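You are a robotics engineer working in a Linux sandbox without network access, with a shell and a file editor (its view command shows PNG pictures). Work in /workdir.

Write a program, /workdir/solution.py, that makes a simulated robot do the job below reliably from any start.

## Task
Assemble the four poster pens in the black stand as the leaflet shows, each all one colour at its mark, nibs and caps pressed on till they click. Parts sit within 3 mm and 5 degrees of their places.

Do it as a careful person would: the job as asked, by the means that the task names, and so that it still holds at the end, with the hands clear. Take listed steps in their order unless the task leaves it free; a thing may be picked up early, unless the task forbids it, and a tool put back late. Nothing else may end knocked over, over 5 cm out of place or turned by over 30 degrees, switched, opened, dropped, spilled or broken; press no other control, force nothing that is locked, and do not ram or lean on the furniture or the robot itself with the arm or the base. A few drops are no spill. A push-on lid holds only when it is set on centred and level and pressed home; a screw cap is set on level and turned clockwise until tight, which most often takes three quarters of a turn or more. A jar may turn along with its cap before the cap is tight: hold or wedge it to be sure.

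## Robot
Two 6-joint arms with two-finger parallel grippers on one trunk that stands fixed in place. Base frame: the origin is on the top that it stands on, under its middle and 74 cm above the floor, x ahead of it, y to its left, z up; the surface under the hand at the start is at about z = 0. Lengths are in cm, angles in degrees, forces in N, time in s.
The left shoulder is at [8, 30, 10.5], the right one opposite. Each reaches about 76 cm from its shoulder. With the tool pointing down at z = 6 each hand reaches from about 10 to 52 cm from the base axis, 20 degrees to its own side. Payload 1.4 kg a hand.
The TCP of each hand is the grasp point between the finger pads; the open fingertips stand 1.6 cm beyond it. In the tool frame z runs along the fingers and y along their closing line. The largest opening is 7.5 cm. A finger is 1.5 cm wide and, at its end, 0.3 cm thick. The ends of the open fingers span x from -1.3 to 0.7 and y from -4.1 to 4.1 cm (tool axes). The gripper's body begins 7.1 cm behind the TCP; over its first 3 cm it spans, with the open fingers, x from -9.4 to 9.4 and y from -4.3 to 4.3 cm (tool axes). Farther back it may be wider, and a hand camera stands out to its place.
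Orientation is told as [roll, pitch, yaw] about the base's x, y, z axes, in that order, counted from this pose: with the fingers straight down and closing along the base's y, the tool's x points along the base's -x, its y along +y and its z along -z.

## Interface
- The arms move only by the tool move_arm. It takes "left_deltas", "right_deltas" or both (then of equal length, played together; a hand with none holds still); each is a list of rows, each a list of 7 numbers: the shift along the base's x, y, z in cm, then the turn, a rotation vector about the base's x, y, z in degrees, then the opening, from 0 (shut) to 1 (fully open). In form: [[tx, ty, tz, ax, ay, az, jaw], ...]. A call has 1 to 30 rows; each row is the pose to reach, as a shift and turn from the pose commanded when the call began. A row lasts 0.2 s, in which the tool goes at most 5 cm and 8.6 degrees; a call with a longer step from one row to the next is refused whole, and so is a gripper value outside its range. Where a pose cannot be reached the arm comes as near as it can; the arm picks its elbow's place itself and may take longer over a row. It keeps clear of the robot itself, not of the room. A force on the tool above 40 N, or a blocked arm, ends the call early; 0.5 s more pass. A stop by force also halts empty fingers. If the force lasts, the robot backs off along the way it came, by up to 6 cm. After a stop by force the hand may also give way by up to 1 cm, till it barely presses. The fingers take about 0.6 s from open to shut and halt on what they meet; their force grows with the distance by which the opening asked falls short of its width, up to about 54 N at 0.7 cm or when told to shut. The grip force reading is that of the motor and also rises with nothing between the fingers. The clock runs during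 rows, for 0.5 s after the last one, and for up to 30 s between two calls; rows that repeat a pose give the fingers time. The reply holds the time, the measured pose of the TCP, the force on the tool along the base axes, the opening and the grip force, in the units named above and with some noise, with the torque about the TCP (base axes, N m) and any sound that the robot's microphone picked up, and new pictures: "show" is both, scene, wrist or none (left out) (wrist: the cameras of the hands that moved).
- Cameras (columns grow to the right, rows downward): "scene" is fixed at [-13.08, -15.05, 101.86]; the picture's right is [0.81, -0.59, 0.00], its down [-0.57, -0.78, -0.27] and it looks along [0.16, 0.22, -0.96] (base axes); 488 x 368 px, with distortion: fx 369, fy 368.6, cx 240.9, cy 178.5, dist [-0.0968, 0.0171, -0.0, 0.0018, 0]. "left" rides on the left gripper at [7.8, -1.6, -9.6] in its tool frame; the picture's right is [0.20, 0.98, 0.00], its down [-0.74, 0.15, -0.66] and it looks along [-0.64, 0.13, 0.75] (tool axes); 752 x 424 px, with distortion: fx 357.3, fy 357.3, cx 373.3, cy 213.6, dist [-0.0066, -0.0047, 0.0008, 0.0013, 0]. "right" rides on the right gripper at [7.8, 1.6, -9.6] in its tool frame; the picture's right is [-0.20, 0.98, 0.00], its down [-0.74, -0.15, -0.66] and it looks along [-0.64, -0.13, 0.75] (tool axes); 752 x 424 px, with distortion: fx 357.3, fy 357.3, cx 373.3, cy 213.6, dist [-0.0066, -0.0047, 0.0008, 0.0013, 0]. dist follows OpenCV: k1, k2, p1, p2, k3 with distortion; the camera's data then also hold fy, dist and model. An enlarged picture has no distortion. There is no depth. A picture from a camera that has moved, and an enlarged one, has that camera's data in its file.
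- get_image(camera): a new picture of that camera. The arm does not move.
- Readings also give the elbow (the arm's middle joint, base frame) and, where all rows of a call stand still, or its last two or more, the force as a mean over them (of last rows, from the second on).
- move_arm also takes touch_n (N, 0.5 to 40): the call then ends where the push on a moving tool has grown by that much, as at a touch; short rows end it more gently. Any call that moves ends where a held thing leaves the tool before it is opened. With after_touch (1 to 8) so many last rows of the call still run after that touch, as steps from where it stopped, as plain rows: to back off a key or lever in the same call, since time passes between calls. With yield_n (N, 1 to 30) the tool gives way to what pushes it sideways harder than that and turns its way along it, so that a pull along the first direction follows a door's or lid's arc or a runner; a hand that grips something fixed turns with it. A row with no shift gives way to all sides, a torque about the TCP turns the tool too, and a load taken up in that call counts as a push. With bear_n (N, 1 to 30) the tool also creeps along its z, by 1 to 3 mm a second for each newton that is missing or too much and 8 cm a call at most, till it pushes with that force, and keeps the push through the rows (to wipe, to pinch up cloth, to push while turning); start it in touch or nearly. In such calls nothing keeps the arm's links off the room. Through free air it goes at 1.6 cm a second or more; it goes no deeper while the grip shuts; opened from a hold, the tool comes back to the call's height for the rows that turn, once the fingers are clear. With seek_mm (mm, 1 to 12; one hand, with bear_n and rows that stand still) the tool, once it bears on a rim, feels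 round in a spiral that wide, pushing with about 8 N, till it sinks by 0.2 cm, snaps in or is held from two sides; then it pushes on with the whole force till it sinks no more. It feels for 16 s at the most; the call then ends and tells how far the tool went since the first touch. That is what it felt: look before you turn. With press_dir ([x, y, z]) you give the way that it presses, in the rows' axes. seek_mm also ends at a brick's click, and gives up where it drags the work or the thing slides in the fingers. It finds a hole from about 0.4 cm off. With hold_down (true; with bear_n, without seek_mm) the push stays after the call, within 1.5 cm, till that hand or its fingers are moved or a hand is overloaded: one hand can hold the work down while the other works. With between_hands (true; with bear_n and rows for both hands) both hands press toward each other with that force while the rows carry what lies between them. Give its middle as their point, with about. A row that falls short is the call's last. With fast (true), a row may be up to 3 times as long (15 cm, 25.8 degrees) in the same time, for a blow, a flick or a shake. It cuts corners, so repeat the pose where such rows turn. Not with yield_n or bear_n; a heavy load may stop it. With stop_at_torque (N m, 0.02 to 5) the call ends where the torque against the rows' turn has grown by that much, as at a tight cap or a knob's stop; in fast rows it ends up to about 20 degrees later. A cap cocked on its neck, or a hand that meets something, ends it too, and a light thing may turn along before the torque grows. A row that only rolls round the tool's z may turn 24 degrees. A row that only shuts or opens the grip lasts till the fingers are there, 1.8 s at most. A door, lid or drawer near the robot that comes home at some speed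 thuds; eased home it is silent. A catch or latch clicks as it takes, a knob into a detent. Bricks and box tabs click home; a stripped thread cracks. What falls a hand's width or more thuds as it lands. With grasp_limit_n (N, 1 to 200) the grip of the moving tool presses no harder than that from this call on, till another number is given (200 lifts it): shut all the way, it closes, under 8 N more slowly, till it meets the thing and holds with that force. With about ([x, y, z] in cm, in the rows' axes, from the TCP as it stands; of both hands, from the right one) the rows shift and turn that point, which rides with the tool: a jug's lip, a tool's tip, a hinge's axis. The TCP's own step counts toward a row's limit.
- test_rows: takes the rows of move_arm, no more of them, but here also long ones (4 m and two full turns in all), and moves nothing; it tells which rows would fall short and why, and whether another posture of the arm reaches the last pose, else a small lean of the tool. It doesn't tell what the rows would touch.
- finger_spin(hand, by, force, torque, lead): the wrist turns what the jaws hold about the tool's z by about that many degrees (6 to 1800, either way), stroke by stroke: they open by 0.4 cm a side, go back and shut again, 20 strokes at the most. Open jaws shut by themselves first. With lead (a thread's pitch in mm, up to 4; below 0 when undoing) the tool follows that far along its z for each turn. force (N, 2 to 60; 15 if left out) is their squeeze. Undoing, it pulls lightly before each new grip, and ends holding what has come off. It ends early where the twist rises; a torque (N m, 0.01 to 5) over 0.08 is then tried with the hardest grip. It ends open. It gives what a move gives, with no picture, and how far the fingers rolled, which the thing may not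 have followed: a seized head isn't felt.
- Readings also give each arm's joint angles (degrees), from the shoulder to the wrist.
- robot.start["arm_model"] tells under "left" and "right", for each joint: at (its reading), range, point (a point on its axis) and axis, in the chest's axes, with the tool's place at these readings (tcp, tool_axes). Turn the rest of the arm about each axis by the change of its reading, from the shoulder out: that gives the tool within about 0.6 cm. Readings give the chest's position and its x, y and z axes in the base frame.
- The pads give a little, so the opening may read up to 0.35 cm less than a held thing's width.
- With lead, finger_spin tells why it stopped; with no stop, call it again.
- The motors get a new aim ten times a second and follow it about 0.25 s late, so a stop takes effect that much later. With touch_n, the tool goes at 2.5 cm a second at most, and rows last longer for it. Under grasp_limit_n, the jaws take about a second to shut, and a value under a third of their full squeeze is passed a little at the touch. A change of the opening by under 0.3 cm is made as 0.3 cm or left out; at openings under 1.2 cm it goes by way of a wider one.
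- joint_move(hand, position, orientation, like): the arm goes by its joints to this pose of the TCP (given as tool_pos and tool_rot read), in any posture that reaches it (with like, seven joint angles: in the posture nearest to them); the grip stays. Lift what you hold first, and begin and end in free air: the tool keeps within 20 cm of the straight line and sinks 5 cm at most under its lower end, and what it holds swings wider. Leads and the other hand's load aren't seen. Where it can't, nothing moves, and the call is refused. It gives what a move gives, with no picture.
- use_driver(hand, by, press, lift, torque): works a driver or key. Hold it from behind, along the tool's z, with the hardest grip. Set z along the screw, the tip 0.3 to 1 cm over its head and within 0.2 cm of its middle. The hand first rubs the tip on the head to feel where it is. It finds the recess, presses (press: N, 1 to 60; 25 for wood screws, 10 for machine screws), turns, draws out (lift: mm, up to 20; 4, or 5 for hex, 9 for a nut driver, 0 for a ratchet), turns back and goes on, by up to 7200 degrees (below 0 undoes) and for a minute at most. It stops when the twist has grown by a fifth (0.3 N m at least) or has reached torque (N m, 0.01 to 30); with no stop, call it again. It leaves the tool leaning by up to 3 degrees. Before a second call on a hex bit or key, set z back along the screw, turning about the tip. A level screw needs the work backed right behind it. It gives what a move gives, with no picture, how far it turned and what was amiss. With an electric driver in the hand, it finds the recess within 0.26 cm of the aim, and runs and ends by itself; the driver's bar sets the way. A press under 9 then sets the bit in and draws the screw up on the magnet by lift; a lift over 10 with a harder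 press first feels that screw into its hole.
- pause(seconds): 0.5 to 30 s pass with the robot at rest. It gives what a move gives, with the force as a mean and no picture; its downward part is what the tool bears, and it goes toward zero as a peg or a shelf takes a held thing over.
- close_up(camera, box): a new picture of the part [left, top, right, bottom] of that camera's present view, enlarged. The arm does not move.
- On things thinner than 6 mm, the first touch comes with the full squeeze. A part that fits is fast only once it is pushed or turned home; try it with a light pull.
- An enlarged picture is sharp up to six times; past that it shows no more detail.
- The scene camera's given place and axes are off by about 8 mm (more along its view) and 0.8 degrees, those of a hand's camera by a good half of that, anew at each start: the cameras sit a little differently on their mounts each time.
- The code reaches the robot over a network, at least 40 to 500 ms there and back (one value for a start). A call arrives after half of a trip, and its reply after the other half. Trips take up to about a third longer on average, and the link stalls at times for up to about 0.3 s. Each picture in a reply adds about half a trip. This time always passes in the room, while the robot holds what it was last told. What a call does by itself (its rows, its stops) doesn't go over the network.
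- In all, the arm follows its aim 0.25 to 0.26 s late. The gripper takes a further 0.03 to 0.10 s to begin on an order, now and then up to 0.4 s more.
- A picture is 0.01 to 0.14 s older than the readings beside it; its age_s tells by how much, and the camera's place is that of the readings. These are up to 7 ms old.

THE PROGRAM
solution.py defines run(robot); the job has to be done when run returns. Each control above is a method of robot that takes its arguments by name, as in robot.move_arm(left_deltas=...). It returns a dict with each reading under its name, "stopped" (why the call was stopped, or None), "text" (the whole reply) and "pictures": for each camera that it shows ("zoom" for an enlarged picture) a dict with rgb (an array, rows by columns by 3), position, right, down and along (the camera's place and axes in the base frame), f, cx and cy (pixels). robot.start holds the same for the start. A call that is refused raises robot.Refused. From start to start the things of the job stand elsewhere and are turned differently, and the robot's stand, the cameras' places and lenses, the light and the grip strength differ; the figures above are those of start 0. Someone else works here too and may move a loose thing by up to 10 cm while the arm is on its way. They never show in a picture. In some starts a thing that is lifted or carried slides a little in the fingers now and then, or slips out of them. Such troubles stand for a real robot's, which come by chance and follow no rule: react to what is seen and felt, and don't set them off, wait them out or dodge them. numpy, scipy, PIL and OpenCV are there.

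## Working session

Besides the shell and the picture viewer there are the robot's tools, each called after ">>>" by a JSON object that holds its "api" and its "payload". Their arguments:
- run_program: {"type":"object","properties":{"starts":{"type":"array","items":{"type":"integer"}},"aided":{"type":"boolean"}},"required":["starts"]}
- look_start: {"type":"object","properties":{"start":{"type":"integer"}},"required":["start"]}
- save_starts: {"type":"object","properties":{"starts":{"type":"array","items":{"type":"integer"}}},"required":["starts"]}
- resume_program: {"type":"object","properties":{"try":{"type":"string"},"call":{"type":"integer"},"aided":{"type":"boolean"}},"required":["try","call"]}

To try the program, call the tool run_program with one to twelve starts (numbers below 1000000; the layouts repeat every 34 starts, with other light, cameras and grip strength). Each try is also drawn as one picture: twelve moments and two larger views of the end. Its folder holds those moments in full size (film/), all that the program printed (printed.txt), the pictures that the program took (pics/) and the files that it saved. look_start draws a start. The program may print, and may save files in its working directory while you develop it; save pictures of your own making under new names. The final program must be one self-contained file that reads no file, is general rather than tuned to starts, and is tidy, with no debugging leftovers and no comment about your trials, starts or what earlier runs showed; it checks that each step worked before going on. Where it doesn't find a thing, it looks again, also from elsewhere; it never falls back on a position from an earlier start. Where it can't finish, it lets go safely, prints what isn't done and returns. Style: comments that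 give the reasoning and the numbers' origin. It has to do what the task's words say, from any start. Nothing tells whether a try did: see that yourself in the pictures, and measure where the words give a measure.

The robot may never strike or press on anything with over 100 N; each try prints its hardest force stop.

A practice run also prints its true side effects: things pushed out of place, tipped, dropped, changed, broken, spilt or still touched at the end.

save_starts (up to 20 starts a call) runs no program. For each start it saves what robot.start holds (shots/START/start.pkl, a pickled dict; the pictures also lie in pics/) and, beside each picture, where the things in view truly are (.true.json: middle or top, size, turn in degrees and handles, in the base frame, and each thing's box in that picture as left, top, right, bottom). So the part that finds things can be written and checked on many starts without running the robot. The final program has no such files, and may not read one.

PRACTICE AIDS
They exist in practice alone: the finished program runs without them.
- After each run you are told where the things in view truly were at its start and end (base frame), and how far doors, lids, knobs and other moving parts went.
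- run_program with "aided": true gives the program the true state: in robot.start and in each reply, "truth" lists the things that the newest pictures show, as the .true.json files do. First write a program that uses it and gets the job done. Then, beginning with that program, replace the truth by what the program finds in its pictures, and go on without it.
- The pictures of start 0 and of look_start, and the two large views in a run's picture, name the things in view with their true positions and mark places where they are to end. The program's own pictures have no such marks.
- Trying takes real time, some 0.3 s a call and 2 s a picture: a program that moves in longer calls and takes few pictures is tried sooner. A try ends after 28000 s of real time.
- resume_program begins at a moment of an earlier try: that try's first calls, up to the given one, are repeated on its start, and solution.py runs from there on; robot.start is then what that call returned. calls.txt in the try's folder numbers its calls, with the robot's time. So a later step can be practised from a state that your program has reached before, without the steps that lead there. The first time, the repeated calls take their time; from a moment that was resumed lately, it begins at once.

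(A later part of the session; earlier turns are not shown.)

```bash
cd /workdir && cat src/55_find.py src/35_colour.py
```

```text
# ------------------------------------------------------------------------------------------------
# Finding the racks: each picture votes for where the table's map shows wood
# ------------------------------------------------------------------------------------------------

MAP_STEP, MAP_CORNER, MAP_SIZE = 0.25, np.array([2.0, -40.0, 1.9]), (160, 520)
RACK_SIZE, RACK_HEIGHTS = np.array([19.0, 9.5]), (1.4, 2.4)
ROW_Y, PEG_RADIUS, PEG_HEIGHT = 2.6, 0.65, 0.8  # the low rack has a row of holes and a row of pegs


def wood_share(rgb, white):
    hsv = hsv_of(rgb, white)
    return ramp(abs(hsv[..., 0] - 28), 22, 14) * ramp(hsv[..., 1], 0.13, 0.24) * ramp(hsv[..., 1], 0.7, 0.58)


class Rack:
    def __init__(self, top):
        self.top, self.height = top, min(RACK_HEIGHTS, key=lambda height: abs(height - top[2, 3]))
        self.solid = Box(top @ shift(-Z * self.height / 2), (*RACK_SIZE, self.height))
        self.peg_side = 0

    def seats(self, shape):
        """Where the foot of such a part would be, in each of the holes or on each of the pegs."""
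        if (shape in (NIB, CAP)) != (self.height == RACK_HEIGHTS[0]):
            return []
        return list(carry(self.top, grid(SLOT_X, [-ROW_Y, ROW_Y], [0])) - Z * shape.sunk)

    def under(self, points):
        return (abs(carry(inverse(self.top), points)[..., :2]) < RACK_SIZE / 2).all(-1)

    def outline(self, solids=()):
        def outline(view, at):
            points, tangents, outward = rectangle([0, 0, 0], RACK_SIZE, 30)
            # A side that faces the camera shows its foot as well as its top edge.
            facing = ((view.eye_in(at) - points) * outward).sum(1) > 5
            points = np.vstack([points, points[facing][::2] - self.height * Z])
            tangents, outward = (np.vstack([part, part[facing][::2]]) for part in (tangents, outward))
            seen = view.sees(carry(at, points), solids)
            crease = np.r_[facing, np.zeros(len(points) - len(facing), bool)][seen, None]

            def suits(inner, outer):
                return wood_share(inner, view.white) * (1 - 0.7 * wood_share(outer, view.white) * ~crease)

            return points[seen], tangents[seen], outward[seen], suits

        return outline


def best_views(views, points, solids, count):
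    """The views that show these points largest."""
    worth = [view.sees(points, solids).mean() ** 2 * view.f[0] / length(points[0] - view.camera[:3, 3]) for view in views]
    return [views[k] for k in np.argsort(worth)[::-1][:count] if worth[k] > 0.3 * max(worth, default=0)]


def sight_rack(view, rack):
    """The rack's fit in one picture, if that shows most of its outline."""
    fit = fit_outline([view], rack.outline(), rack.top, [0.6, 0.6, 0.4, 1, 1, 1.5], 0.6)
    return fit if fit.found > 0.55 and fit.count > 70 else None


def find_racks(views, screens):
    """Up to two wooden rectangles, each at the height at which its edges agree best."""
    cells = grid(*map(np.arange, MAP_SIZE), [0]) * MAP_STEP + MAP_CORNER
    wood, total = np.zeros((2, len(cells)))
    for view in views:
        px, lines = view.project(cells), view.camera[:3, 3] - cells
        # Near views from above count most; what the parts or glare cover counts for nothing.
        worth = ramp(length(lines), 70, 25) * ramp(unit(lines)[:, 2], 0.3, 0.8) * view.inside(px)
        worth *= sample(open_pixels(view, screens) * (shares_of(view).max(-1) < GLARE), px)
        wood, total = wood + worth * (sample(wood_share(view.smooth, view.white), px) - 0.5), total + worth
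    wood = (wood / (total + 0.1)).reshape(MAP_SIZE)
    places, headings, scores = grid(*[np.arange(-48, 49) * MAP_STEP] * 2, [0]), np.arange(-180, 0, 3), []
    for heading in headings:
        out = (abs(carry(turn(2, -heading), places)[:, :2]) - RACK_SIZE / 2).max(1).reshape(97, 97)
        inner, border = out < 0, (out > 0.3) & (out < 1.5)
        scores.append(cv2.filter2D(wood, -1, inner / inner.sum() - border / border.sum(), borderType=cv2.BORDER_CONSTANT))
    scores, racks = np.array(scores), []
    while len(racks) < 2 and scores.max() > 0.25:
        k, i, j = np.unravel_index(scores.argmax(), scores.shape)
        scores[:, max(i - 60, 0):i + 60, max(j - 60, 0):j + 60] = 0
        middle = (MAP_CORNER + np.array([i, j, 0]) * MAP_STEP) * [1, 1, 0]
        top, fits = shift(middle) @ turn(2, headings[k]), []
        near = best_views(views, carry(top, grid([-7, 7], [-3, 3], [2])), screens, 6)
        # Its ends are often hidden or in the shade, so the map is least sure of it lengthwise.
        for heading in (0, -5, 5):
            if max((fit.found for fit in fits), default=0) < 0.6:
                tries = [Rack(top @ turn(2, heading) @ shift(place)) for place in grid(np.linspace(-2.6, 2.6, 5), [0], RACK_HEIGHTS)]
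                fits += [fit_outline(near, rack.outline(), rack.top, [1, 1, 0.01, 0.01, 0.01, 4], 0.8) for rack in tries]
        rack = Rack(max(fits, key=lambda fit: fit.found).pose)
        note("rack?", rack.top[:3, 3], max(f.found for f in fits),len(fits))
        if any(sight_rack(view, rack) for view in near):  # a wooden floor or a carton has no such outline
            racks.append(rack)
    return racks


# ------------------------------------------------------------------------------------------------
# Finding a part in one enlarged picture: its drawing is slid over each patch of its colour in all
# the attitudes in which it may rest, and the best matches are fitted to the edges.
# ------------------------------------------------------------------------------------------------

def open_pixels(view, screens):
    """1 where the picture shows the table or what is on it, 0 where the hand or a screen is in the way."""
    width, height = view.size // 4
    floor = on_plane(view, grid(np.arange(height), np.arange(width))[:, ::-1] * 4 + 1.5, 0.3)
    near = length(floor - view.camera[:3, 3]) < 80
    near[near] = view.sees(floor[near], screens, 0.25)
    return cv2.resize(near.reshape(height, width).astype(np.float32), tuple(view.size))


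def paint(canvas, to_canvas, view, shape, at, sunk=0.0):
    """Draws the shape's looks, far sections first; its lowest `sunk` cm are in a hole."""
    px = np.int32(8 * to_canvas(view.project(carry(at, np.maximum(shape.rings, [-9, -9, sunk]).reshape(-1, 3)))))
    px = px.reshape(len(shape.z), -1, 2)
    eye = (view.camera[:3, 3] - at[:3, 3]) @ at[:3, 2]
    for k in np.argsort(-abs(shape.z[1:] + shape.z[:-1] - 2 * eye)):
        if shape.z[k + 1] > max(shape.z[k], sunk):
            cv2.fillConvexPoly(canvas, cv2.convexHull(px[k:k + 2].reshape(-1, 2)), int(shape.looks[k]), shift=3)
    return canvas


def unexplained(view, screens, parts):
    """The open pixels, less those that the known parts cover."""
    known = np.zeros(view.size[::-1], np.uint8)
    for part in parts:
        if part.pose is not None and not part.sought and view.inside(view.project(carry(part.pose, part.shape.z[:, None] * Z)), -60).any():
            paint(known, lambda px: px, view, part.shape, part.pose)
    rim = 1 + 2 * int(0.2 * view.f[0] / view.camera[2, 3])
    return open_pixels(view, screens) * (cv2.dilate(known, np.ones((rim, rim), np.uint8)) == AIR)


def patches(view, colour, unknown):
    """Middles (pixels) and rough areas (square cm) of the unexplained patches of a colour."""
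    scale = view.f[0] / length(on_plane(view, view.size[None] / 2, 2)[0] - view.camera[:3, 3])
    own = (shares_of(view)[..., colour] * unknown > 0.5).astype(np.uint8)
    own = cv2.morphologyEx(own, cv2.MORPH_OPEN, np.ones((1 + int(scale / 14),) * 2, np.uint8))
    count, labels = cv2.connectedComponents(cv2.dilate(own, np.ones((1 + int(0.7 * scale),) * 2, np.uint8)))
    groups = [np.argwhere((labels == k) & (own > 0))[:, ::-1] for k in range(1, min(count, 40))]
    groups = sorted((group for group in groups if len(group) > max(8, 0.08 * scale**2)), key=len, reverse=True)
    return [(group.mean(0), len(group) / scale**2) for group in groups[:6]]


def guesses(view, part, px, unknown, support):
    """The poses in which the part's drawing suits the colours round this pixel best."""
    shape, step = part.shape, 0.11 if part.shape is NIB else 0.18
    scale = length(on_plane(view, px[None], 2)[0] - view.camera[:3, 3]) / view.f[0] / step
    half, slide = int((shape.length / 2 + 1.4) * 1.3 / step), int(2.6 / step)
    warp = np.c_[scale * np.eye(2), half + slide - scale * px]
    pale = ramp(hsv_of(view.smooth, view.white)[..., 1], 0.3, 0.2) * ramp(view.smooth.max(-1) / np.median(view.smooth), 0.6, 1.1)
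    own = shares_of(view)[..., part.colour]
    own, pale, known = (cv2.warpAffine(cv2.blur(np.float32(image * unknown), (1 + int(1 / scale),) * 2), warp,
                                       (2 * (half + slide) + 1,) * 2) for image in (own * (own != GLARE), pale, own != GLARE))
    options = []
    for tilt, heading in [(0, 0)] + [(180, 0)] * (shape is not CORE) + list(itertools.product(shape.lying, range(0, 360, 15))):
        attitude = turn(2, heading) @ turn(1, tilt) @ shift(-Z * shape.length / 2)
        rise = -shape.hull(attitude)[:, 2].min()
        ground = support(on_plane(view, px[None], rise + 0.7))[0] if tilt in (0, 180, shape.lying[0]) else 0
        sunk = min(shape.sunk, ground) if tilt == 0 else 0
        at = shift(on_plane(view, px[None], ground + rise - sunk)[0]) @ attitude
        looks = paint(np.zeros((2 * half + 1,) * 2, np.uint8), lambda p: (p - px) * scale + half, view, shape, at, sunk)
        tinted, white, near = np.float32(looks == TINTED), np.float32(looks == WHITE), cv2.dilate(looks, np.ones((7, 7)))

        def overlap(image, drawing):
            return cv2.matchTemplate(image, np.float32(drawing), cv2.TM_CCORR)

        score = 2 * overlap(own, tinted) / (np.maximum(overlap(known, tinted), 0.7 * tinted.sum()) + overlap(own, near > 0) + 1)
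        if shape is NIB:
            score *= 0.4 + 0.6 * overlap(pale, white) / (white.sum() + 1)
        moved = (np.array(np.unravel_index(score.argmax(), score.shape)[::-1]) - slide) / scale
        options.append((score.max() + 0.04 * (tilt in (0, shape.lying[0])),
                        shift(on_plane(view, (px + moved)[None], ground + rise - sunk)[0]) @ attitude))
    chosen = []
    for score, at in sorted(options, key=lambda option: -option[0]):
        if score > (0.3 if shape is NIB else 0.65) and all(angle_between(at[:3, 2], other[:3, 2]) > 28 for other in chosen):
            chosen.append(at)
    return chosen[:4]


def likeness(view, part, at, solids):
    """How well the part's colour fills its outline at this pose, and no more than that (0 to 1)."""
    shape, eye = part.shape, view.eye_in(at)
    sight = unit(shape.length / 2 * Z - eye)
    across = unit(np.cross(sight, Z))
    lengthwise = np.cross(across, sight)
    half = shape.length / 2 * lengthwise[2] + shape.radius * abs(sight[2]) + 0.7
    probes = grid(np.linspace(-half, half, 56), np.linspace(-1, 1, 22) * (shape.radius + 0.4))
    rays = unit(shape.length / 2 * Z + probes @ [lengthwise, across] - eye)
    far, looks = shape.cast(eye, rays)
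    # Rays that miss the part are followed to where they pass its axis.
    passing = eye[2] - rays[:, 2] * (rays[:, :2] @ eye[:2]) / np.maximum(1 - rays[:, 2] ** 2, 1e-6)
    beside = ((np.clip(passing, 0, shape.length)[:, None] * Z - eye) * rays).sum(1)
    points = carry(at, eye + rays * np.where(looks == AIR, beside, far)[:, None])
    seen = view.sees(points, solids, 0.06) & (looks != MOUTH)
    kin = [solid for solid in solids if solid.colour == part.colour]  # these may show behind it
    seen &= (looks != AIR) | ~in_shadow(carry(at, eye + rays * (beside + 12)[:, None]), view.camera[:3, 3], kin, 0.1)
    own = sample(shares_of(view), view.project(points))[:, part.colour]
    own = np.where(looks == TINTED, ramp(own, 0, 0.6), ramp(own, GLARE, 1)) * seen  # glare gets the benefit of the doubt
    return 2 * own @ (looks == TINTED) / ((seen & (looks == TINTED)).sum() + own.sum() + 3)


def fit_part(views, part, guess, solids, spread=None, reach=0.4, prior=None):
    """Fits a part to pictures; the fit's merit tells how surely it is there, by the last of them."""
    view, lean = views[-1], 1.5 if abs(guess[2, 2]) > 0.99 else 12
    fit = fit_outline(views, part.outline(solids), guess, [*(spread or [0.6] * 3 + [lean] * 2), 0.01], reach, prior)
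    shown = len(part.outline(solids)(view, fit.pose)[0]) / (1 + len(part.shape.edges(view.eye_in(fit.pose), 4 / view.f[0])[0]))
    fit.merit = fit.found * likeness(view, part, fit.pose, solids) * ramp(shown, 0.2, 0.5)
    return fit


def way_round(view, part, at, solids):
    """The evidence (1 will do) that a cap lies as at has it, and not end for end (negative).

    Its outline is much the same from both ends. But its closed end is all of one shade, where a mouth
    has a rim; and the closed end lacks the quarter or so of the edges that a mouth would show."""
    if part.shape is not CAP or view.sees(CAP.hull(at), solids).mean() < 0.3:
        return 0
    sign = 1 if view.eye_in(at)[2] < CAP.length / 2 else -1
    mouth, closed = (fit_part([view], part, start, solids, reach=0.4) for start in (at, CAP.end_for_end(at))[::sign])
    end = mouth.pose if mouth.found > closed.found else CAP.end_for_end(closed.pose)
    rings = np.array([carry(end, circle(0 * Z, radius, 48)[0]) for radius in (0.84, 0.62)])
    seen, eye = view.sees(rings, solids, 0.1).all(0), view.eye_in(end)
    evidence = np.clip((mouth.found - closed.found + 0.12) / 0.15, -1, 1)
    if seen.mean() > 0.55 and -unit(eye)[2] * view.f[0] / length(eye) > 11:  # the end is some pixels deep
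        rim, inside = np.log(sample(view.smooth, view.project(rings[:, seen])).max(-1) + 10)
        evidence += np.clip((np.percentile(abs(rim - inside), 30) - 0.045) / 0.04, -1, 2)
        note("   contrast", np.percentile(abs(rim - inside), 30))
    else:
        evidence = min(evidence, 0)
    note("   flip", part.name, sign, mouth.found, closed.found, mouth.merit, closed.merit, evidence)
    return sign * evidence * ramp(max(mouth.merit, closed.merit), 0.5, 0.8)


def borne_out(views, view, part, at, solids):
    """The best merit of a find in pictures from other sides; a middling one if there are none.

    One picture alone may pass a barrel off as a core, or put a part at the wrong distance."""
    axis = carry(at, np.linspace(part.shape.length, part.shape.sunk, 10)[:, None] * Z)
    views = [other for other in views if angle_between(other.camera[:3, 3] - axis[0], view.camera[:3, 3] - axis[0]) > 25
             and length(other.camera[:3, 3] - axis[0]) < 55 and other.sees(axis, solids).mean() > 0.6]
    merits = [fit_part([other], part, at, solids, [0.25] * 3 + [3] * 2, 0.5).merit for other in best_views(views, axis, solids, 3)]
    return max(merits + [0.35 - 0.15 * len(merits)])

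# Hue (degrees), its tolerance and the least saturation of the four colours once the light's cast is
# taken out. Yellow needs the most saturation, to tell it from the wooden racks (hue 30, 0.2 to 0.5).
HUES = np.float32([0, 50, 130, 220])
HUE_TOLERANCE = np.float32([17, 14, 28, 24])
LEAST_SATURATION = np.float32([0.42, 0.52, 0.33, 0.33])
CLIPPED, BLEACHED = 247, 222  # some cameras' brightest values are as low as 230
GLARE = np.float32(0.45)
TINTS = unit(np.array([[2.0, -1, -1], [1, 1, -2], [-1, 2, -1], [-1, 0, 1]]))  # the colours' directions from grey


def ramp(value, low, high):
    return np.clip((value - low) / (high - low), 0, 1)


def white_of(rgb):
    """The light's colour: the table and the leaflet are grey and fill most of any picture."""
    pixels = rgb[::6, ::6].reshape(-1, 3).astype(float)
    top, low = pixels.max(1), pixels.min(1)
    grey = (top > 70) & (top < 245) & (low > 0.62 * top)
    return np.median(pixels[grey] / top[grey, None], 0) if grey.sum() > 300 else None


def hsv_of(rgb, white):
    """Hue, saturation and value without the light's cast. Channels that sunlight has clipped are put
    back as in grey, or in a hue of 40 degrees, between those of wood and yellow."""
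    clipped = np.moveaxis(rgb > CLIPPED, -1, 0)
    red, green, blue = np.moveaxis(np.asarray(rgb, np.float32) / np.float32(white) / 255, -1, 0)
    blue = np.maximum(blue, clipped[2] * np.minimum(red, green))
    green = np.maximum(green, clipped[1] * clipped[0] * blue)
    red = np.maximum(red, clipped[0] * (green + np.float32(0.48) * (green - blue)))
    return cv2.cvtColor(np.stack([red, green, blue], -1).reshape(1, -1, 3), cv2.COLOR_RGB2HSV).reshape(rgb.shape)


def colour_shares(rgb, white):
    """How well each pixel matches each of the four colours (last axis, 0 to 1)."""
    hsv = hsv_of(rgb, white)
    off_hue = abs((hsv[..., :1] - HUES + 180) % 360 - 180) / HUE_TOLERANCE
    shares = (ramp(off_hue, 1.25, 0.75) * ramp(hsv[..., 1:2] - LEAST_SATURATION, -0.08, 0.08)
              * ramp(hsv[..., 2:] * hsv[..., 1:2], 0.035, 0.08)).astype(np.float32)
    # In the sun yellow bleaches to white, so glare may or may not be yellow.
    shares[..., 1] = np.maximum(shares[..., 1], GLARE * (rgb[..., :2].min(-1) > BLEACHED))
    return shares


@functools.lru_cache(CACHED_VIEWS)
def shares_of(view):
    return colour_shares(view.smooth, view.white)


def brighter_outside(inner, outer):
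    return ramp(outer.sum(-1) / (inner.sum(-1) + 1), 1.0, 1.25)


def finger_outline(view, _at=None):
    """The fingers' outer edges and tips, in the tool frame."""
    z = np.r_[np.linspace(1.4, 0, 12), np.linspace(-0.25, -4.8, 22)]
    points, tangents, outward = [], [], []
    for s in (-1, 1):
        edge, next_edge = (np.c_[np.full(len(z), FINGER_FRONT), s * (view.opening / 2 + finger_at(at)[1]), at]
                           for at in (z, z - 0.01))
        points += [edge, [[FINGER_FRONT - 0.08, s * (view.opening / 2 + y), 1.58] for y in (0.08, 0.11, 0.14, 0.17)]]
        tangents += [unit(next_edge - edge), [Y] * 4]
        outward += [[s * Y] * len(z), [Z] * 4]
    return np.vstack(points), np.vstack(tangents), np.vstack(outward), brighter_outside


def find_mount(views):
    """Where the camera sits on the hand (it is up to 1.3 cm off), from the fingers in its pictures."""
    shifts = grid(*[np.arange(-1.56, 1.6, 0.12)] * 3)
    score = np.zeros(len(shifts))
    for view in views:
        points, tangents, outward, _ = finger_outline(view)
        into = inverse(view.arm.mount)
        px = view.pixels(carry(into, points))
        normal = unit(view.pixels(carry(into, points + 0.01 * tangents)) - px)[:, ::-1] * [1, -1]
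        normal *= np.sign(((view.pixels(carry(into, points + 0.01 * outward)) - px) * normal).sum(1))[:, None]
        light = cv2.GaussianBlur(np.log(view.smooth.max(-1) + 20), (0, 0), 1.8 * view.zoom)
        slopes = np.dstack(np.gradient(light)[::-1]) * view.zoom
        moved = view.pixels(carry(into, points + shifts[:, None]))
        score += (np.clip((sample(slopes, moved) * normal).sum(-1), -0.04, 0.06) * view.inside(moved)).mean(1)
    tool = views[0].tool
    fit = fit_outline(views, finger_outline, tool @ shift(shifts[score.argmax()]), [0.5] * 3 + [0.3] * 3, 0.15, tool)
    return inverse(fit.pose) @ views[0].camera, fit.found


# ------------------------------------------------------------------------------------------------
# The stand. Its frame lies on the table under its middle, x along the row, the marks towards -y.
# The measures come from enlarged pictures of it.
# ------------------------------------------------------------------------------------------------

STAND_SIZE = np.array([19.95, 7.16, 3.7])
SLOT_X = np.array([-7.5, -2.5, 2.5, 7.5])
HOLE_Y, HOLE_RADIUS, HOLE_FLOOR = 0.41, 0.945, 1.0
MARK_Y, MARK_SIZE, MARK_TOP = -2.19, np.array([2.783, 1.79]), 3.85


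def rectangle(middle, size, count):
    """Points along a level rectangle's sides, with tangents and outward directions."""
    outward = np.repeat([X, Y, -X, -Y], count, 0)
    tangents = np.cross(Z, outward)
    lengthwise = np.tile(np.linspace(-0.88, 0.88, count), 4)[:, None]
    return middle + (outward + lengthwise * tangents) * np.r_[np.asarray(size) / 2, 0], tangents, outward


def circle(middle, radius, count):
    angles = 2 * np.pi * np.arange(count) / count
    outward = np.c_[np.cos(angles), np.sin(angles), np.zeros(count)]
    return middle + radius * outward, np.cross(Z, outward), outward


def stand_outline(solids=()):
    """For fit_outline; solids are what may hide parts of the stand."""

    def outline(view, at):
        eye = view.eye_in(at)
        pieces, kinds = [], []
        for colour, x in enumerate(SLOT_X):
            pieces += [rectangle([x, MARK_Y, MARK_TOP], MARK_SIZE, 9), circle([x, HOLE_Y, STAND_SIZE[2]], HOLE_RADIUS, 24)]
            kinds += [colour] * 36 + [-1] * 24
        points, tangents, outward = rectangle([0, 0, STAND_SIZE[2]], STAND_SIZE[:2], 24)
        points[((eye - points) * outward).sum(1) > 0, 2] = 0
        pieces.append((points, tangents, outward))
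        points, tangents, outward = (np.vstack(part) for part in zip(*pieces))
        seen = view.sees(carry(at, points), solids, 0.15)
        kinds = np.array(kinds + [-1] * 96)[seen]

        def suits(inner, outer):
            rows = np.arange(len(kinds))
            own = colour_shares(inner, view.white)[rows, :, kinds] * ramp(inner.max(-1) / (outer.max(-1) + 1), 1, 1.3)
            return np.where(kinds[:, None] >= 0, own, brighter_outside(inner, outer))

        return points[seen], tangents[seen], outward[seen], suits

    return outline


def blobs(view, least=25):
    """For each colour, the middles and areas of its patches in the picture."""
    found = []
    for colour in range(4):
        _, _, stats, middles = cv2.connectedComponentsWithStats((shares_of(view)[..., colour] > 0.5).astype(np.uint8))
        big = [k for k in np.argsort(-stats[:, 4]) if k and stats[k, 4] >= least][:12]
        found.append(middles[big])
    return found


def on_plane(view, px, height):
    """The points at this height that lie behind these pixels (the slight distortion is ignored)."""
    rays = np.c_[(px - view.centre) / view.f, np.ones(len(px))] @ view.camera[:3, :3].T
    eye = view.camera[:3, 3]
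    return eye + rays * ((height - eye[2]) / np.minimum(rays[:, 2], -1e-3))[:, None]


def find_stand(view):
    """Looks for the stand anywhere in a picture, even before the arm is calibrated."""
    spots = [on_plane(view, px, MARK_TOP) for px in blobs(view)]
    on_mark = np.vstack([grid([x - 0.9, x, x + 0.9], [MARK_Y - 0.4, MARK_Y + 0.4], [0]) for x in SLOT_X])
    black = np.vstack([grid([-5, 0, 5], [MARK_Y, HOLE_Y, 2.4], [0]), grid(SLOT_X, [HOLE_Y, 2.4], [0])])
    grey = np.median(view.smooth.max(-1))
    best, best_score = None, 0.6
    for i, j in itertools.combinations(range(4), 2):
        for a, b in itertools.product(spots[i], spots[j]):
            # An arm that is 2 cm off in height makes things look up to a fifth larger or smaller.
            scale = length(b - a) / (SLOT_X[j] - SLOT_X[i])
            if not 0.78 < scale < 1.3:
                continue
            heading = turn(2, np.degrees(np.arctan2(*(b - a)[1::-1])))
            places = carry(shift(a) @ heading, scale * (np.vstack([on_mark, black]) - [SLOT_X[i], MARK_Y, 0]))
            seen, px = view.sees(places), view.project(places)
            match = sample(shares_of(view), px[:24])[np.arange(24), np.repeat(range(4), 6)] * seen[:24]
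            dark = ramp(sample(view.smooth, px[24:]).max(-1) / grey, 1.0, 0.8)[seen[24:]]
            score = match.sum() / max(seen[:24].sum(), 20) * dark.sum() / max(len(dark), 8)
            if score > best_score:
                # Undo the scale by sliding the stand along the line of sight.
                eye, middle = view.camera[:3, 3], carry(shift(a) @ heading, [[-scale * SLOT_X[i], -scale * MARK_Y, 0]])[0]
                best, best_score = shift(eye + (middle - eye) / scale - MARK_TOP * Z) @ heading, score
    if best is None:
        return None
    fit = fit_outline([view], stand_outline(), best, [1.5] * 3 + [5] * 3, 0.7)
    return fit if fit.found > 0.5 and fit.count > 120 else None
```

```bash
cd /workdir && cat src/30_view.py src/45_calib.py; cat dev/worlds.py dev/full.py tmp/p3.py tmp/p4.py dev/common.py
```

```text
# ------------------------------------------------------------------------------------------------
# Pictures, and fitting a known shape to their edges
# ------------------------------------------------------------------------------------------------

GAMMA = 1.8
CACHED_VIEWS = 12
COLOURS = ("red", "yellow", "green", "blue")


def nominal_mount(side):
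    """The hand camera in the tool frame, as the robot's description gives it."""
    s = SIDES[side]
    axes = np.array([[0.203 * s, 0.979, 0], [-0.739, 0.153 * s, -0.657], [-0.643, 0.133 * s, 0.754]]).T
    return pose(Rotation.from_matrix(axes).as_matrix(), [7.82, -1.63 * s, -9.62])


class Lens:
    def __init__(self, picture):
        self.f = np.array([picture["f"], picture.get("fy", picture["f"])])
        self.centre = np.array([picture["cx"], picture["cy"]])
        self.dist = np.asarray(picture.get("dist", np.zeros(5)), float)
        self.size = np.array(picture["rgb"].shape[1::-1])

    def pixels(self, points):
        """Where points of the camera's frame appear; far outside if they are behind it."""
        xy = np.clip(points[..., :2] / np.maximum(points[..., 2:], 1e-3), -1.6, 1.6)
        if self.dist.any():
            k1, k2, p1, p2, k3 = self.dist
            r2, cross = (xy**2).sum(-1, keepdims=True), 2 * xy[..., :1] * xy[..., 1:]
            xy = xy * (1 + r2 * (k1 + r2 * (k2 + r2 * k3))) + cross * [p1, p2] + (r2 + 2 * xy**2) * [p2, p1]
        return xy * self.f + self.centre

    def inside(self, px, border=2):
        return ((px >= border) & (px <= self.size - 1 - border)).all(-1)


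def behind_hand(points, eye, opening, margin=0.12):
    """Which points of the tool frame the fingers or the rail hide from the camera at eye."""
    depth = np.maximum(points[..., 2:] - eye[2], 1e-6)
    # Each ray is tested where it passes the fingers' front face, and at fixed heights.
    front = eye[2] + depth * (eye[0] - FINGER_FRONT) / np.maximum(eye[0] - points[..., :1], 1e-6)
    z = np.concatenate([np.clip(front, -6.2, 1.6), 0 * front + np.linspace(1.6 + margin, -6.2, 24)], -1)
    back, thick = finger_at(z)
    share = (z - eye[2]) / depth
    x = eye[0] + share * (points[..., :1] - eye[0])
    y = abs(eye[1] + share * (points[..., 1:2] - eye[1])) - opening / 2
    solid = (x < FINGER_FRONT + margin) & (x > back - margin) & (y > -margin) & (y < thick + margin)
    solid[..., -1] |= (x[..., -1] < FINGER_FRONT - 2.6) & (y[..., -1] < 2.6)
    return (solid & (share < 1)).any(-1) | (points[..., 2] < -6)


class View(Lens):
    """A hand camera's picture with the arm's readings, placed by the arm's calibration."""

    def __init__(self, picture, arm):
        super().__init__(picture)
        self.arm, self.q, self.opening = arm, arm.q.copy(), arm.opening
        self.rgb, self.white = picture["rgb"], arm.white
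        self.zoom = self.f[0] / arm.lens.f[0]
        self.place()

    def place(self):
        frames = self.arm.true_links(self.q)
        self.tool, self.upper_arm = frames[6], Rod(*carry(frames[1], [0 * Z, UPPER_ARM * Z]), 3.9)
        self.camera = self.tool @ self.arm.mount

    @property
    @functools.lru_cache(CACHED_VIEWS)
    def smooth(self):
        return cv2.GaussianBlur(self.rgb.astype(np.float32), (0, 0), 0.8)

    @property
    @functools.lru_cache(CACHED_VIEWS)
    def light(self):
        """The picture in linear light, where blur spreads an edge evenly to both sides."""
        return cv2.GaussianBlur(np.float32(np.arange(256) ** GAMMA)[self.rgb], (0, 0), 0.8)

    def eye_in(self, at):
        return carry(inverse(at), self.camera[None, :3, 3])[0]

    def project(self, points):
        into = inverse(self.camera)
        return self.pixels(points @ into[:3, :3].T + into[:3, 3])

    def sees(self, points, solids=(), margin=0.12):
        """Which points are in the picture and hidden neither by the arm nor by these solids."""
        into = inverse(self.tool)
        seen = self.inside(self.project(points))
        seen &= ~behind_hand(points @ into[:3, :3].T + into[:3, 3], self.arm.mount[:3, 3], self.opening, margin)
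        return seen & ~in_shadow(points, self.camera[:3, 3], [self.upper_arm, *solids], margin)


def in_shadow(points, eye, solids, margin):
    """Which points have one of the solids between them and the eye (by marching along the rays)."""
    flat = points.reshape(-1, 3)
    hidden = np.zeros(len(flat), bool)
    way, far = unit(eye - flat), length(eye - flat)
    for solid in solids:
        closest = np.clip(((solid.middle - flat) * way).sum(-1), 0, far)
        near = np.flatnonzero(~hidden & (length(flat + way * closest[:, None] - solid.middle) < solid.span + margin))
        gone = np.maximum(closest[near] - solid.span, 3 * margin + 0.1)
        for _ in range(24):
            if not len(near):
                break
            gap = solid.distance(flat[near] + way[near] * gone[:, None])
            hidden[near[gap < margin]] = True
            gone = gone + np.maximum(gap, 0.15)
            on = (gap >= margin) & (gone < np.minimum(far[near], closest[near] + solid.span))
            near, gone = near[on], gone[on]
    return hidden.reshape(points.shape[:-1])


def sample(image, px):
    """The image at sub-pixel places (any shape of n x m x 2, or n x 2)."""
    flat = px.reshape(-1, 2).astype(np.float32)
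    padded = np.resize(flat, (len(flat) // 1000 + 1, 1000, 2))
    values = cv2.remap(image, padded, None, cv2.INTER_LINEAR, borderMode=cv2.BORDER_REPLICATE)
    return values.reshape((-1,) + image.shape[2:])[:len(flat)].reshape(px.shape[:-1] + image.shape[2:])


def find_edges(view, px, normal, reach, suits=None):
    """The best edge across each outline point: its offset in pixels and its weight (0 to 1).

    suits(inner, outer) rates the colours on the two sides of a candidate."""
    half = int(np.ceil(reach)) + 4
    offsets = np.arange(-half - 4, half + 0.1, 0.5)
    places = px[:, None] + normal[:, None] * offsets[:, None]
    lengthwise = normal[:, None, ::-1] * [1.5, -1.5]
    light = sum(sample(view.light, places + k * lengthwise) for k in (-1, 0, 1)) / 3
    profile = light ** (1 / GAMMA)
    slope = length(profile[:, 2:] - profile[:, :-2])[:, 4:-4]
    offsets, inner, outer = offsets[5:-5], profile[:, :-10], profile[:, 10:]
    # Contrast counts against the brightness, so that edges in the shade are found too.
    contrast = slope / (8 + 0.06 * length(profile[:, 5:-5]))
    merit = contrast / (contrast + 0.5) * (1 if suits is None else suits(inner, outer))
    peak = (slope >= np.roll(slope, 1, 1)) & (slope >= np.roll(slope, -1, 1)) & (abs(offsets) <= reach)
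    best = np.argmax(merit * peak * np.exp(-0.5 * (offsets / reach) ** 2), 1)
    rows = np.arange(len(px))
    close = abs(offsets - offsets[best, None]) <= 2.5
    rise = (light[:, 2:] - light[:, :-2])[:, 4:-4]
    slope = (rise * unit(rise[rows, best, None])).sum(-1) * close
    share = np.maximum(slope - 0.6 * slope.max(1, keepdims=True), 0) + 1e-9 * close
    weight = (merit * peak)[rows, best]
    return (share * offsets).sum(1) / share.sum(1), np.clip((weight - 0.12) / 0.45, 0, 1)


class Fit:
    """A fitted pose, its covariance (in its own axes) and the share of its outline that was found."""

    def __init__(self, at, covariance, found, count):
        self.pose, self.covariance, self.found, self.count = at, covariance, found, count


def fit_outline(views, outline, start, spread, reach, prior=None):
    """Moves a pose till the outline lies on the pictures' edges.

    outline(view, pose) gives the visible edge points, their tangents and outward directions (all
    in the shape's frame), and a colour test. spread is how far (cm and degrees, own axes) the pose
    may be from prior; reach is how far the edges may be at first, in cm."""
    at, prior = start, start if prior is None else prior
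    stiffness = np.diag(1 / np.asarray(spread, float) ** 2)
    information, found, count = stiffness, 0.0, 0
    for shrink in (1, 1, 0.6, 0.35, 0.2, 0.1, 0):
        rows, misses, weights, windows = [], [], [], []
        for view in views:
            points, tangents, outward, suits = outline(view, at)
            if not len(points):
                continue
            into = inverse(view.camera) @ at
            px = view.pixels(carry(into, points))
            normal = unit(view.pixels(carry(into, points + 0.01 * tangents)) - px)[:, ::-1] * [1, -1]
            normal *= np.sign(((view.pixels(carry(into, points + 0.01 * outward)) - px) * normal).sum(1))[:, None]
            window = np.clip(shrink * reach * view.f[0] / np.median(carry(into, points)[:, 2]), 2.0, 45)
            miss, weight = find_edges(view, px, normal, window, suits)
            nudged = view.pixels(carry(into @ twist(0.001 * np.eye(6)), points))
            rows.append((((nudged - px) * normal).sum(-1) / 0.001).T)
            misses.append(miss), weights.append(weight), windows.append(np.full(len(px), window))
        if not rows:
            break
        rows, misses, weights, windows = map(np.concatenate, (rows, misses, weights, windows))
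        drift, move = untwist(inverse(prior) @ at), np.zeros(6)
        for scale in (1, 0.5, 0.3, 0.25, 0.25):
            left = misses - rows @ move
            # Neighbouring edge points share their errors, so each counts as if good to 1.5 pixels.
            trust = weights / (1 + (left / (scale * windows + 0.2)) ** 2) ** 2 / 1.5**2
            information = (rows.T * trust) @ rows + stiffness
            move = np.linalg.solve(information, (rows.T * trust) @ misses - stiffness @ drift)
        at = at @ twist(move)
        found, count = np.mean((abs(misses - rows @ move) < 1.2) & (weights > 0.15)), len(misses)
    return Fit(at, np.linalg.inv(information), found, count)


# ------------------------------------------------------------------------------------------------
# Calibration. A joint's reading is off by a nearly constant angle (at the wrist up to 10 degrees) and
# an arm's foot by some centimetres; pictures of the stand from different postures give both away.
# ------------------------------------------------------------------------------------------------

def calibrate(arms, marks, sightings):
    """Sets both arms' errors and camera mounts; gives the landmarks' poses and each sighting's misfit.

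    marks are the landmarks' rough poses. A sighting is a landmark's number, a view, the landmark's
    pose in that view's camera frame, and that pose's covariance."""
    numbers, views, seen, covariances = zip(*sightings)
    # Play in the gears is not modelled; it adds about 0.5 mm and 0.15 degrees.
    scales = np.linalg.inv(np.linalg.cholesky(np.array(covariances) + np.diag([0.05] * 3 + [0.15] * 3) ** 2))
    joints, foot, mount = [0.6, 0.6, 0.5, 4, 3, 3], [2.5, 1, 0.5, 0.3, 0.8, 0.01], [0.06] * 3 + [0.3] * 3
    spread = np.array(2 * (joints + foot + mount) + len(marks) * [9, 9, 30])
    q = np.array([view.q for view in views])

    def marks_at(x):
        moves = x[36:].reshape(-1, 3)
        return np.array(marks) @ shift(moves * [1, 1, 0]) @ turn(2, moves[:, 2])

    def misfits(x):
        cameras = np.zeros((len(views), 4, 4))
        for arm, own in zip(arms, x[:36].reshape(2, 3, 6)):
            middle = shift([6, 30 * SIDES[arm.side], 10.5])
            arm.errors, arm.base = own[0], middle @ twist(own[1]) @ inverse(middle)
            arm.mount = arm.finger_mount @ twist(own[2])
            mine = np.array([view.arm is arm for view in views])
            cameras[mine] = arm.true_tool(q[mine]) @ arm.mount
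        return (scales @ untwist(inverse(cameras @ np.array(seen)) @ marks_at(x)[list(numbers)])[..., None])[..., 0]

    def residuals(x):
        # In the starting posture the errors cancel at the TCP to about 2 mm; that ties the room to the robot.
        sighted = misfits(x).ravel()
        tied = [(arm.true_tool(arm.home) - forward(arm.side, arm.home))[:3, 3] / [0.3, 0.2, 0.15] for arm in arms]
        return np.concatenate([sighted, x / spread, *tied])

    x = np.zeros(len(spread))
    for loss in ("soft_l1", "cauchy"):
        x = least_squares(residuals, x, x_scale=spread, loss=loss, f_scale=3, max_nfev=40).x
    return marks_at(x), length(misfits(x))


def levelled(at, height=0.0):
    return shift([*at[:2, 3], height]) @ turn(2, np.degrees(np.arctan2(at[1, 0], at[0, 0])))


# ------------------------------------------------------------------------------------------------
# The leaflet (an obstacle, with pens printed on it) and the two wooden racks
# ------------------------------------------------------------------------------------------------

LEAFLET_WIDTH, LEAFLET_SLOPE = 42.0, 30.0


def rays_of(view, px):
    xy = (px - view.centre) / view.f
    for _ in range(2):
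        xy = xy + (px - view.pixels(np.c_[xy, np.ones(len(xy))])) / view.f
    return unit(np.c_[xy, np.ones(len(xy))]) @ view.camera[:3, :3].T


def textured_points(views):
    """Points in space of the picture features that two views share."""
    sift, matcher, features, cloud = cv2.SIFT_create(700), cv2.BFMatcher(), [], [np.zeros((0, 3))]
    for view in views:
        keys, codes = sift.detectAndCompute(cv2.cvtColor(view.rgb, cv2.COLOR_RGB2GRAY), None)
        if len(keys) > 10:
            features.append((view.camera[:3, 3], rays_of(view, np.array([k.pt for k in keys])), codes))
    for (eye, rays, codes), (other_eye, other_rays, other_codes) in itertools.combinations(features, 2):
        pairs = [(m.queryIdx, m.trainIdx) for m, n in matcher.knnMatch(codes, other_codes, 2)
                 if m.distance < 0.75 * n.distance]
        if not pairs:
            continue
        a, b = rays[np.array(pairs)[:, 0]], other_rays[np.array(pairs)[:, 1]]
        normal = np.cross(a, b)
        reach = np.cross(other_eye - eye, [b, a]) * normal / np.maximum((normal**2).sum(1, keepdims=True), 1e-9)
        here, there = eye + a * reach[0].sum(1)[:, None], other_eye + b * reach[1].sum(1)[:, None]
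        good = (length(here - there) < 0.4) & (length(normal) > 0.25) & (reach.sum(2) > 14).all(0)
        cloud.append((here + there)[good] / 2)
    return np.vstack(cloud)


def find_leaflet(views, random):
    """The leaflet as a slab: it is the one large printed plane that leans back and faces the robot."""
    cloud = textured_points(views)
    cloud = cloud[(cloud[:, 2] > 1) & (cloud[:, 2] < LEAFLET_SLOPE) & (abs(cloud[:, 0] - 45) < 25)]
    cloud = cloud[np.unique(np.round(cloud), axis=0, return_index=True)[1]]
    if len(cloud) < 40:
        return None
    a, b, c = cloud[random.integers(len(cloud), size=(3, 1500))]
    normals = unit(np.cross(b - a, c - a))
    near = (abs(((cloud - a[:, None]) * normals[:, None]).sum(-1)) < 0.5) & (abs(normals[:, :1]) > 0.5)
    on = near[near.sum(1).argmax()]
    if on.sum() < 40:
        return None
    for _ in range(3):
        middle = cloud[on].mean(0)
        normal = np.linalg.svd(cloud[on] - middle, full_matrices=False)[2][2]
        on = abs((cloud - middle) @ normal) < 0.5
    face = along(normal * -np.sign(normal[0]), middle)  # its x points down the slope
    low, high = np.percentile(carry(inverse(face), cloud[on])[:, 1], [2, 98])
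    foot, unseen = -middle[2] / face[2, 0], max(LEAFLET_WIDTH - (high - low), 2)
    return Box(face @ shift([foot - LEAFLET_SLOPE / 2, (low + high) / 2, -4]),
               (LEAFLET_SLOPE + 1, high - low + 2 * unseen, 8), 0.3)
exec(open('/workdir/dev/ana.py').read())
nm={'barrel':'pen barrel','core':'ink core','nib':'pen nib','cap':'pen cap'}
def paths():
    P={}
    for f in sorted(glob.glob('/workdir/runs/02[5-8]_*/state.pkl'))+sorted(glob.glob('/workdir/runs/029_*/state.pkl')): P[int(f.split('start')[1].split('/')[0])%34]=f
    return P
def offset(cell):
    return np.median([carry(p.pose,[p.shape.length/2*Z])[0]-cell.truth[COLOURS[p.colour]+' '+nm[p.shape.name]]['centre'] for p in cell.parts.values() if p.pose is not None and COLOURS[p.colour]+' '+nm[p.shape.name] in cell.truth],0)
def light(path):
    n=int(path.split('start')[1].split('/')[0])%34
    D=pickle.load(open(path,'rb'));cell=Job(fake.Fake(n));set_calib(cell,D['calib']);cell.truth={t['name']:t for t in fake.Fake(n).start['truth']};cell.surveyed=True
    return cell
def world(n):
    if n in (4,7,25,17):
        cell=light('/workdir/runs/%s_start%d/survey.pkl'%('020' if n==17 else '021',n));m=offset(cell)
    else:
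        D=pickle.load(open('/workdir/tmp/world%d.pkl'%n,'rb'));cell=Job(fake.Fake(n));set_calib(cell,D['calib']);m=D['offset'];cell.surveyed=True
        cell.truth={t['name']:t for t in fake.Fake(n).start['truth']}
        if n in (0,9): cell.racks=[r if r.height<2 else Rack(shift([19.99,36.34,2.4] if n==0 else [18.45,65.72,2.4])@pose(r.top[:3,:3])@turn(2,-2*(n==0))) for r in cell.racks]
    S=shift(-m*[1,1,0]);cell.stand=S@cell.stand;cell.racks=[Rack(S@r.top) for r in cell.racks];cell.leaflet=Box(S@cell.leaflet.pose,cell.leaflet.half*2,.3)
    for a in cell.arms: a.base=S@a.base;a.q=parked(a.side);a.command=a.q.copy()
    for p in cell.parts.values():
        p.sought=False
        if p.pose is not None: p.pose=S@p.pose
        else: print('from truth',n,p.name);p.pose=shift(np.array(cell.truth[COLOURS[p.colour]+' '+nm[p.shape.name]]['centre'])-p.shape.length/2*Z)
    return cell
def run(robot):
    import traceback,time
    job=Job(robot)
    try:
        job.survey();note('SURVEYED',len(TRACE),[p.name for p in job.parts.values() if p.pose is None])
        pickle.dump(dict(calib=calib_of(job),views=[]),open('survey.pkl','wb'))
        for shape in SHAPES:
            job.stage(shape);note('STAGE DONE',shape.name,job.arms[0].reply['time_s'],job.arms[1].reply['time_s'])
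            pickle.dump(dict(calib=calib_of(job),views=[]),open(shape.name+'.pkl','wb'))
        for a in job.arms: job.travel(a,parked(a.side))
    except Exception: note(traceback.format_exc());print(LOG[-1][-300:])
    print('undone',[p.name for p in job.parts.values() if not job.done(p)],'troubles',sum('TROUBLE' in l for l in LOG),'blocked',LOG.count('blocked'),'cpu %d'%time.process_time())
    dump(job)
exec(open('/workdir/dev/worlds.py').read())
for n in map(int,sys.argv[1:]):
    cell=world(n);t=time.process_time();row=[]
    for shape in SHAPES:
        left=[cell.parts[shape,c] for c in range(4)];worst=0
        for p in sorted(left,key=lambda p:p.pose[2,2]<.9):
            pk=plan(cell,p,*cell.way_in(p));tot=float(LOG[-1].split('cost')[1].split()[1]) if pk else 99
            if tot>7.5 or (pk and pk.cost>5):
                an=plan(cell,p,None,0);row.append('%s%s[%d]:%s any:%s'%(p.name[0],shape.name,angle_between(p.pose[:3,2],Z),pk and '%s%d %.1f/%.1f'%(pk.arm.side[0],pk.lean,pk.cost,tot),an and '%s%d %.1f'%(an.arm.side[0],an.lean,an.cost)))
            p.pose=shift(cell.seat(p));p.fitted=True
    print(n,'%ds'%(time.process_time()-t),' | '.join(row),flush=True)
exec(open('/workdir/dev/worlds.py').read())
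C=dict(rn=(NIB,0),yn=(NIB,1),gn=(NIB,2),bn=(NIB,3),rc=(CAP,0),yc=(CAP,1),gc=(CAP,2),bc=(CAP,3))
for t in sys.argv[1:]:
    n,k=t.split(':');cell=world(int(n));p=cell.parts[C[k]];mid=p.shape.middle(p.pose)
    for q in cell.parts.values():
        if q.shape in (BARREL,CORE) or (p.shape is CAP and q.shape is NIB): q.pose=shift(cell.seat(q));q.fitted=True
    hd=np.degrees(np.arctan2(p.pose[1,2],p.pose[0,2]))
    wall=min(s.distance(p.shape.hull(p.pose)).min() for s in cell.solids([p]))
    out=[]
    for arm in cell.arms:
        sp=cell.space(arm,2.8,[p],other_at=parked(cell.other(arm).side));row=[]
        for yaw in (0,180,90,270):
            G=grid(np.arange(-48,49,8),[-12,0,12])
            T=shift([*mid[:2],.3])@turn(2,hd+yaw)@turn(1,G[:,0])@turn(0,G[:,1])@FINGERS_DOWN@shift(-FINGERTIP)
            q=arm.joints_for(T);q2=arm.joints_for(raised(T,3));jr=np.minimum(joint_room(q),joint_room(q2))
            g=np.minimum(sp.gaps(q,False),sp.gaps(q2,False));ok=jr>3
            row.append('J' if not ok.any() else '%.1f%s(%d)'%(g[ok].min(1).max(),'tb'[g[ok][g[ok].min(1).argmax()].argmin()],(g[ok].min(1)>.4).sum()))
        out.append(arm.side[0]+': '+' '.join(row))
    print(t,mid[:2].round(0),'hd %d wall %.1f'%(hd,wall),' | '.join(out))


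import pickle
np.set_printoptions(precision=2, suppress=True, linewidth=170)
def pack(v): return dict(rgb=cv2.imencode('.png',v.rgb)[1],f=v.f,centre=v.centre,dist=v.dist,q=v.q,opening=v.opening,side=v.arm.side,white=v.white)
def calib_of(cell): return dict(arms={a.side:(a.errors,a.base,a.mount,a.finger_mount) for a in cell.arms},racks=[r.top for r in cell.racks],parts={p.name:p.pose for p in cell.parts.values()},fitted=[p.name for p in cell.parts.values() if p.fitted],stand=cell.stand,leaflet=None if cell.leaflet is None else (cell.leaflet.pose,cell.leaflet.half*2))
def set_calib(cell,c):
    for a in cell.arms: a.errors,a.base,a.mount,a.finger_mount=[np.array(x) for x in c['arms'][a.side]]
    cell.stand=np.array(c['stand']);cell.racks=[Rack(t) for t in c.get('racks',[])]
    for p in cell.parts.values(): p.pose=c.get('parts',{}).get(p.name);p.sought=p.pose is None;p.fitted=p.name in c.get('fitted',[])
    if c['leaflet'] is not None: cell.leaflet=Box(np.array(c['leaflet'][0]),c['leaflet'][1],.3)
import base64
def resumed(robot,blob):
    for side in SIDES:
        if side not in robot.start.get('pictures',{}): robot.start.setdefault('pictures',{})[side]=robot.get_image(camera=side)['pictures'][side]
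    cell=Job(robot);cell.surveyed=True;set_calib(cell,pickle.loads(base64.b64decode(blob)));return cell
LOG=[];SHOTS=[]
def note(*a):
    LOG.append(' '.join(str(np.round(x,2)) if isinstance(x,(float,np.floating,np.ndarray)) else str(x) for x in a))
    if globals().get('ECHO'): print(LOG[-1])
def note_miss(m,tag=''):
    t='%s(%d %d %d)'%(tag,*np.round(m*100))
    if LOG and LOG[-1].startswith('   miss'): LOG[-1]+=' '+t
    else: LOG.append('   miss '+t)
TRACE=[]
def note_text(reply,arm):
    TRACE.append((arm.side,arm.command.copy(),arm.q.copy(),len(LOG),reply["time_s"],reply[arm.side+"_ft_force"]))
    for l in reply['text'].split('\n'):
        if not l.startswith(('left_','right_','time_s','chest','left joints','right joints')) and l.strip() and not l.startswith(('Moved','moved')): note('  TEXT',l[:200])
def note_fit(what,view,part,fit):
    if fit is None: return
    if not hasattr(view,'shot'): view.shot=1;SHOTS.append((pack(view),view.arm.local.copy(),[]))
    SHOTS[-1][2].append((what,part.name,inverse(view.camera)@fit.pose))
    note(what,'#%d'%(len(SHOTS)-1),part.name,'m%.2f f%.2f n%d'%(getattr(fit,'merit',0),fit.found,fit.count),fit.pose[:3,3],'tilt %.1f'%angle_between(fit.pose[:3,2],Z))
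def dump(cell,name='state.pkl'):
    open('log.txt','w').write('\n'.join(LOG)+'\n')
    pickle.dump(dict(calib=calib_of(cell),views=[pack(v) for v in cell.views],trace=TRACE,shots=SHOTS),open(name,'wb'))
```

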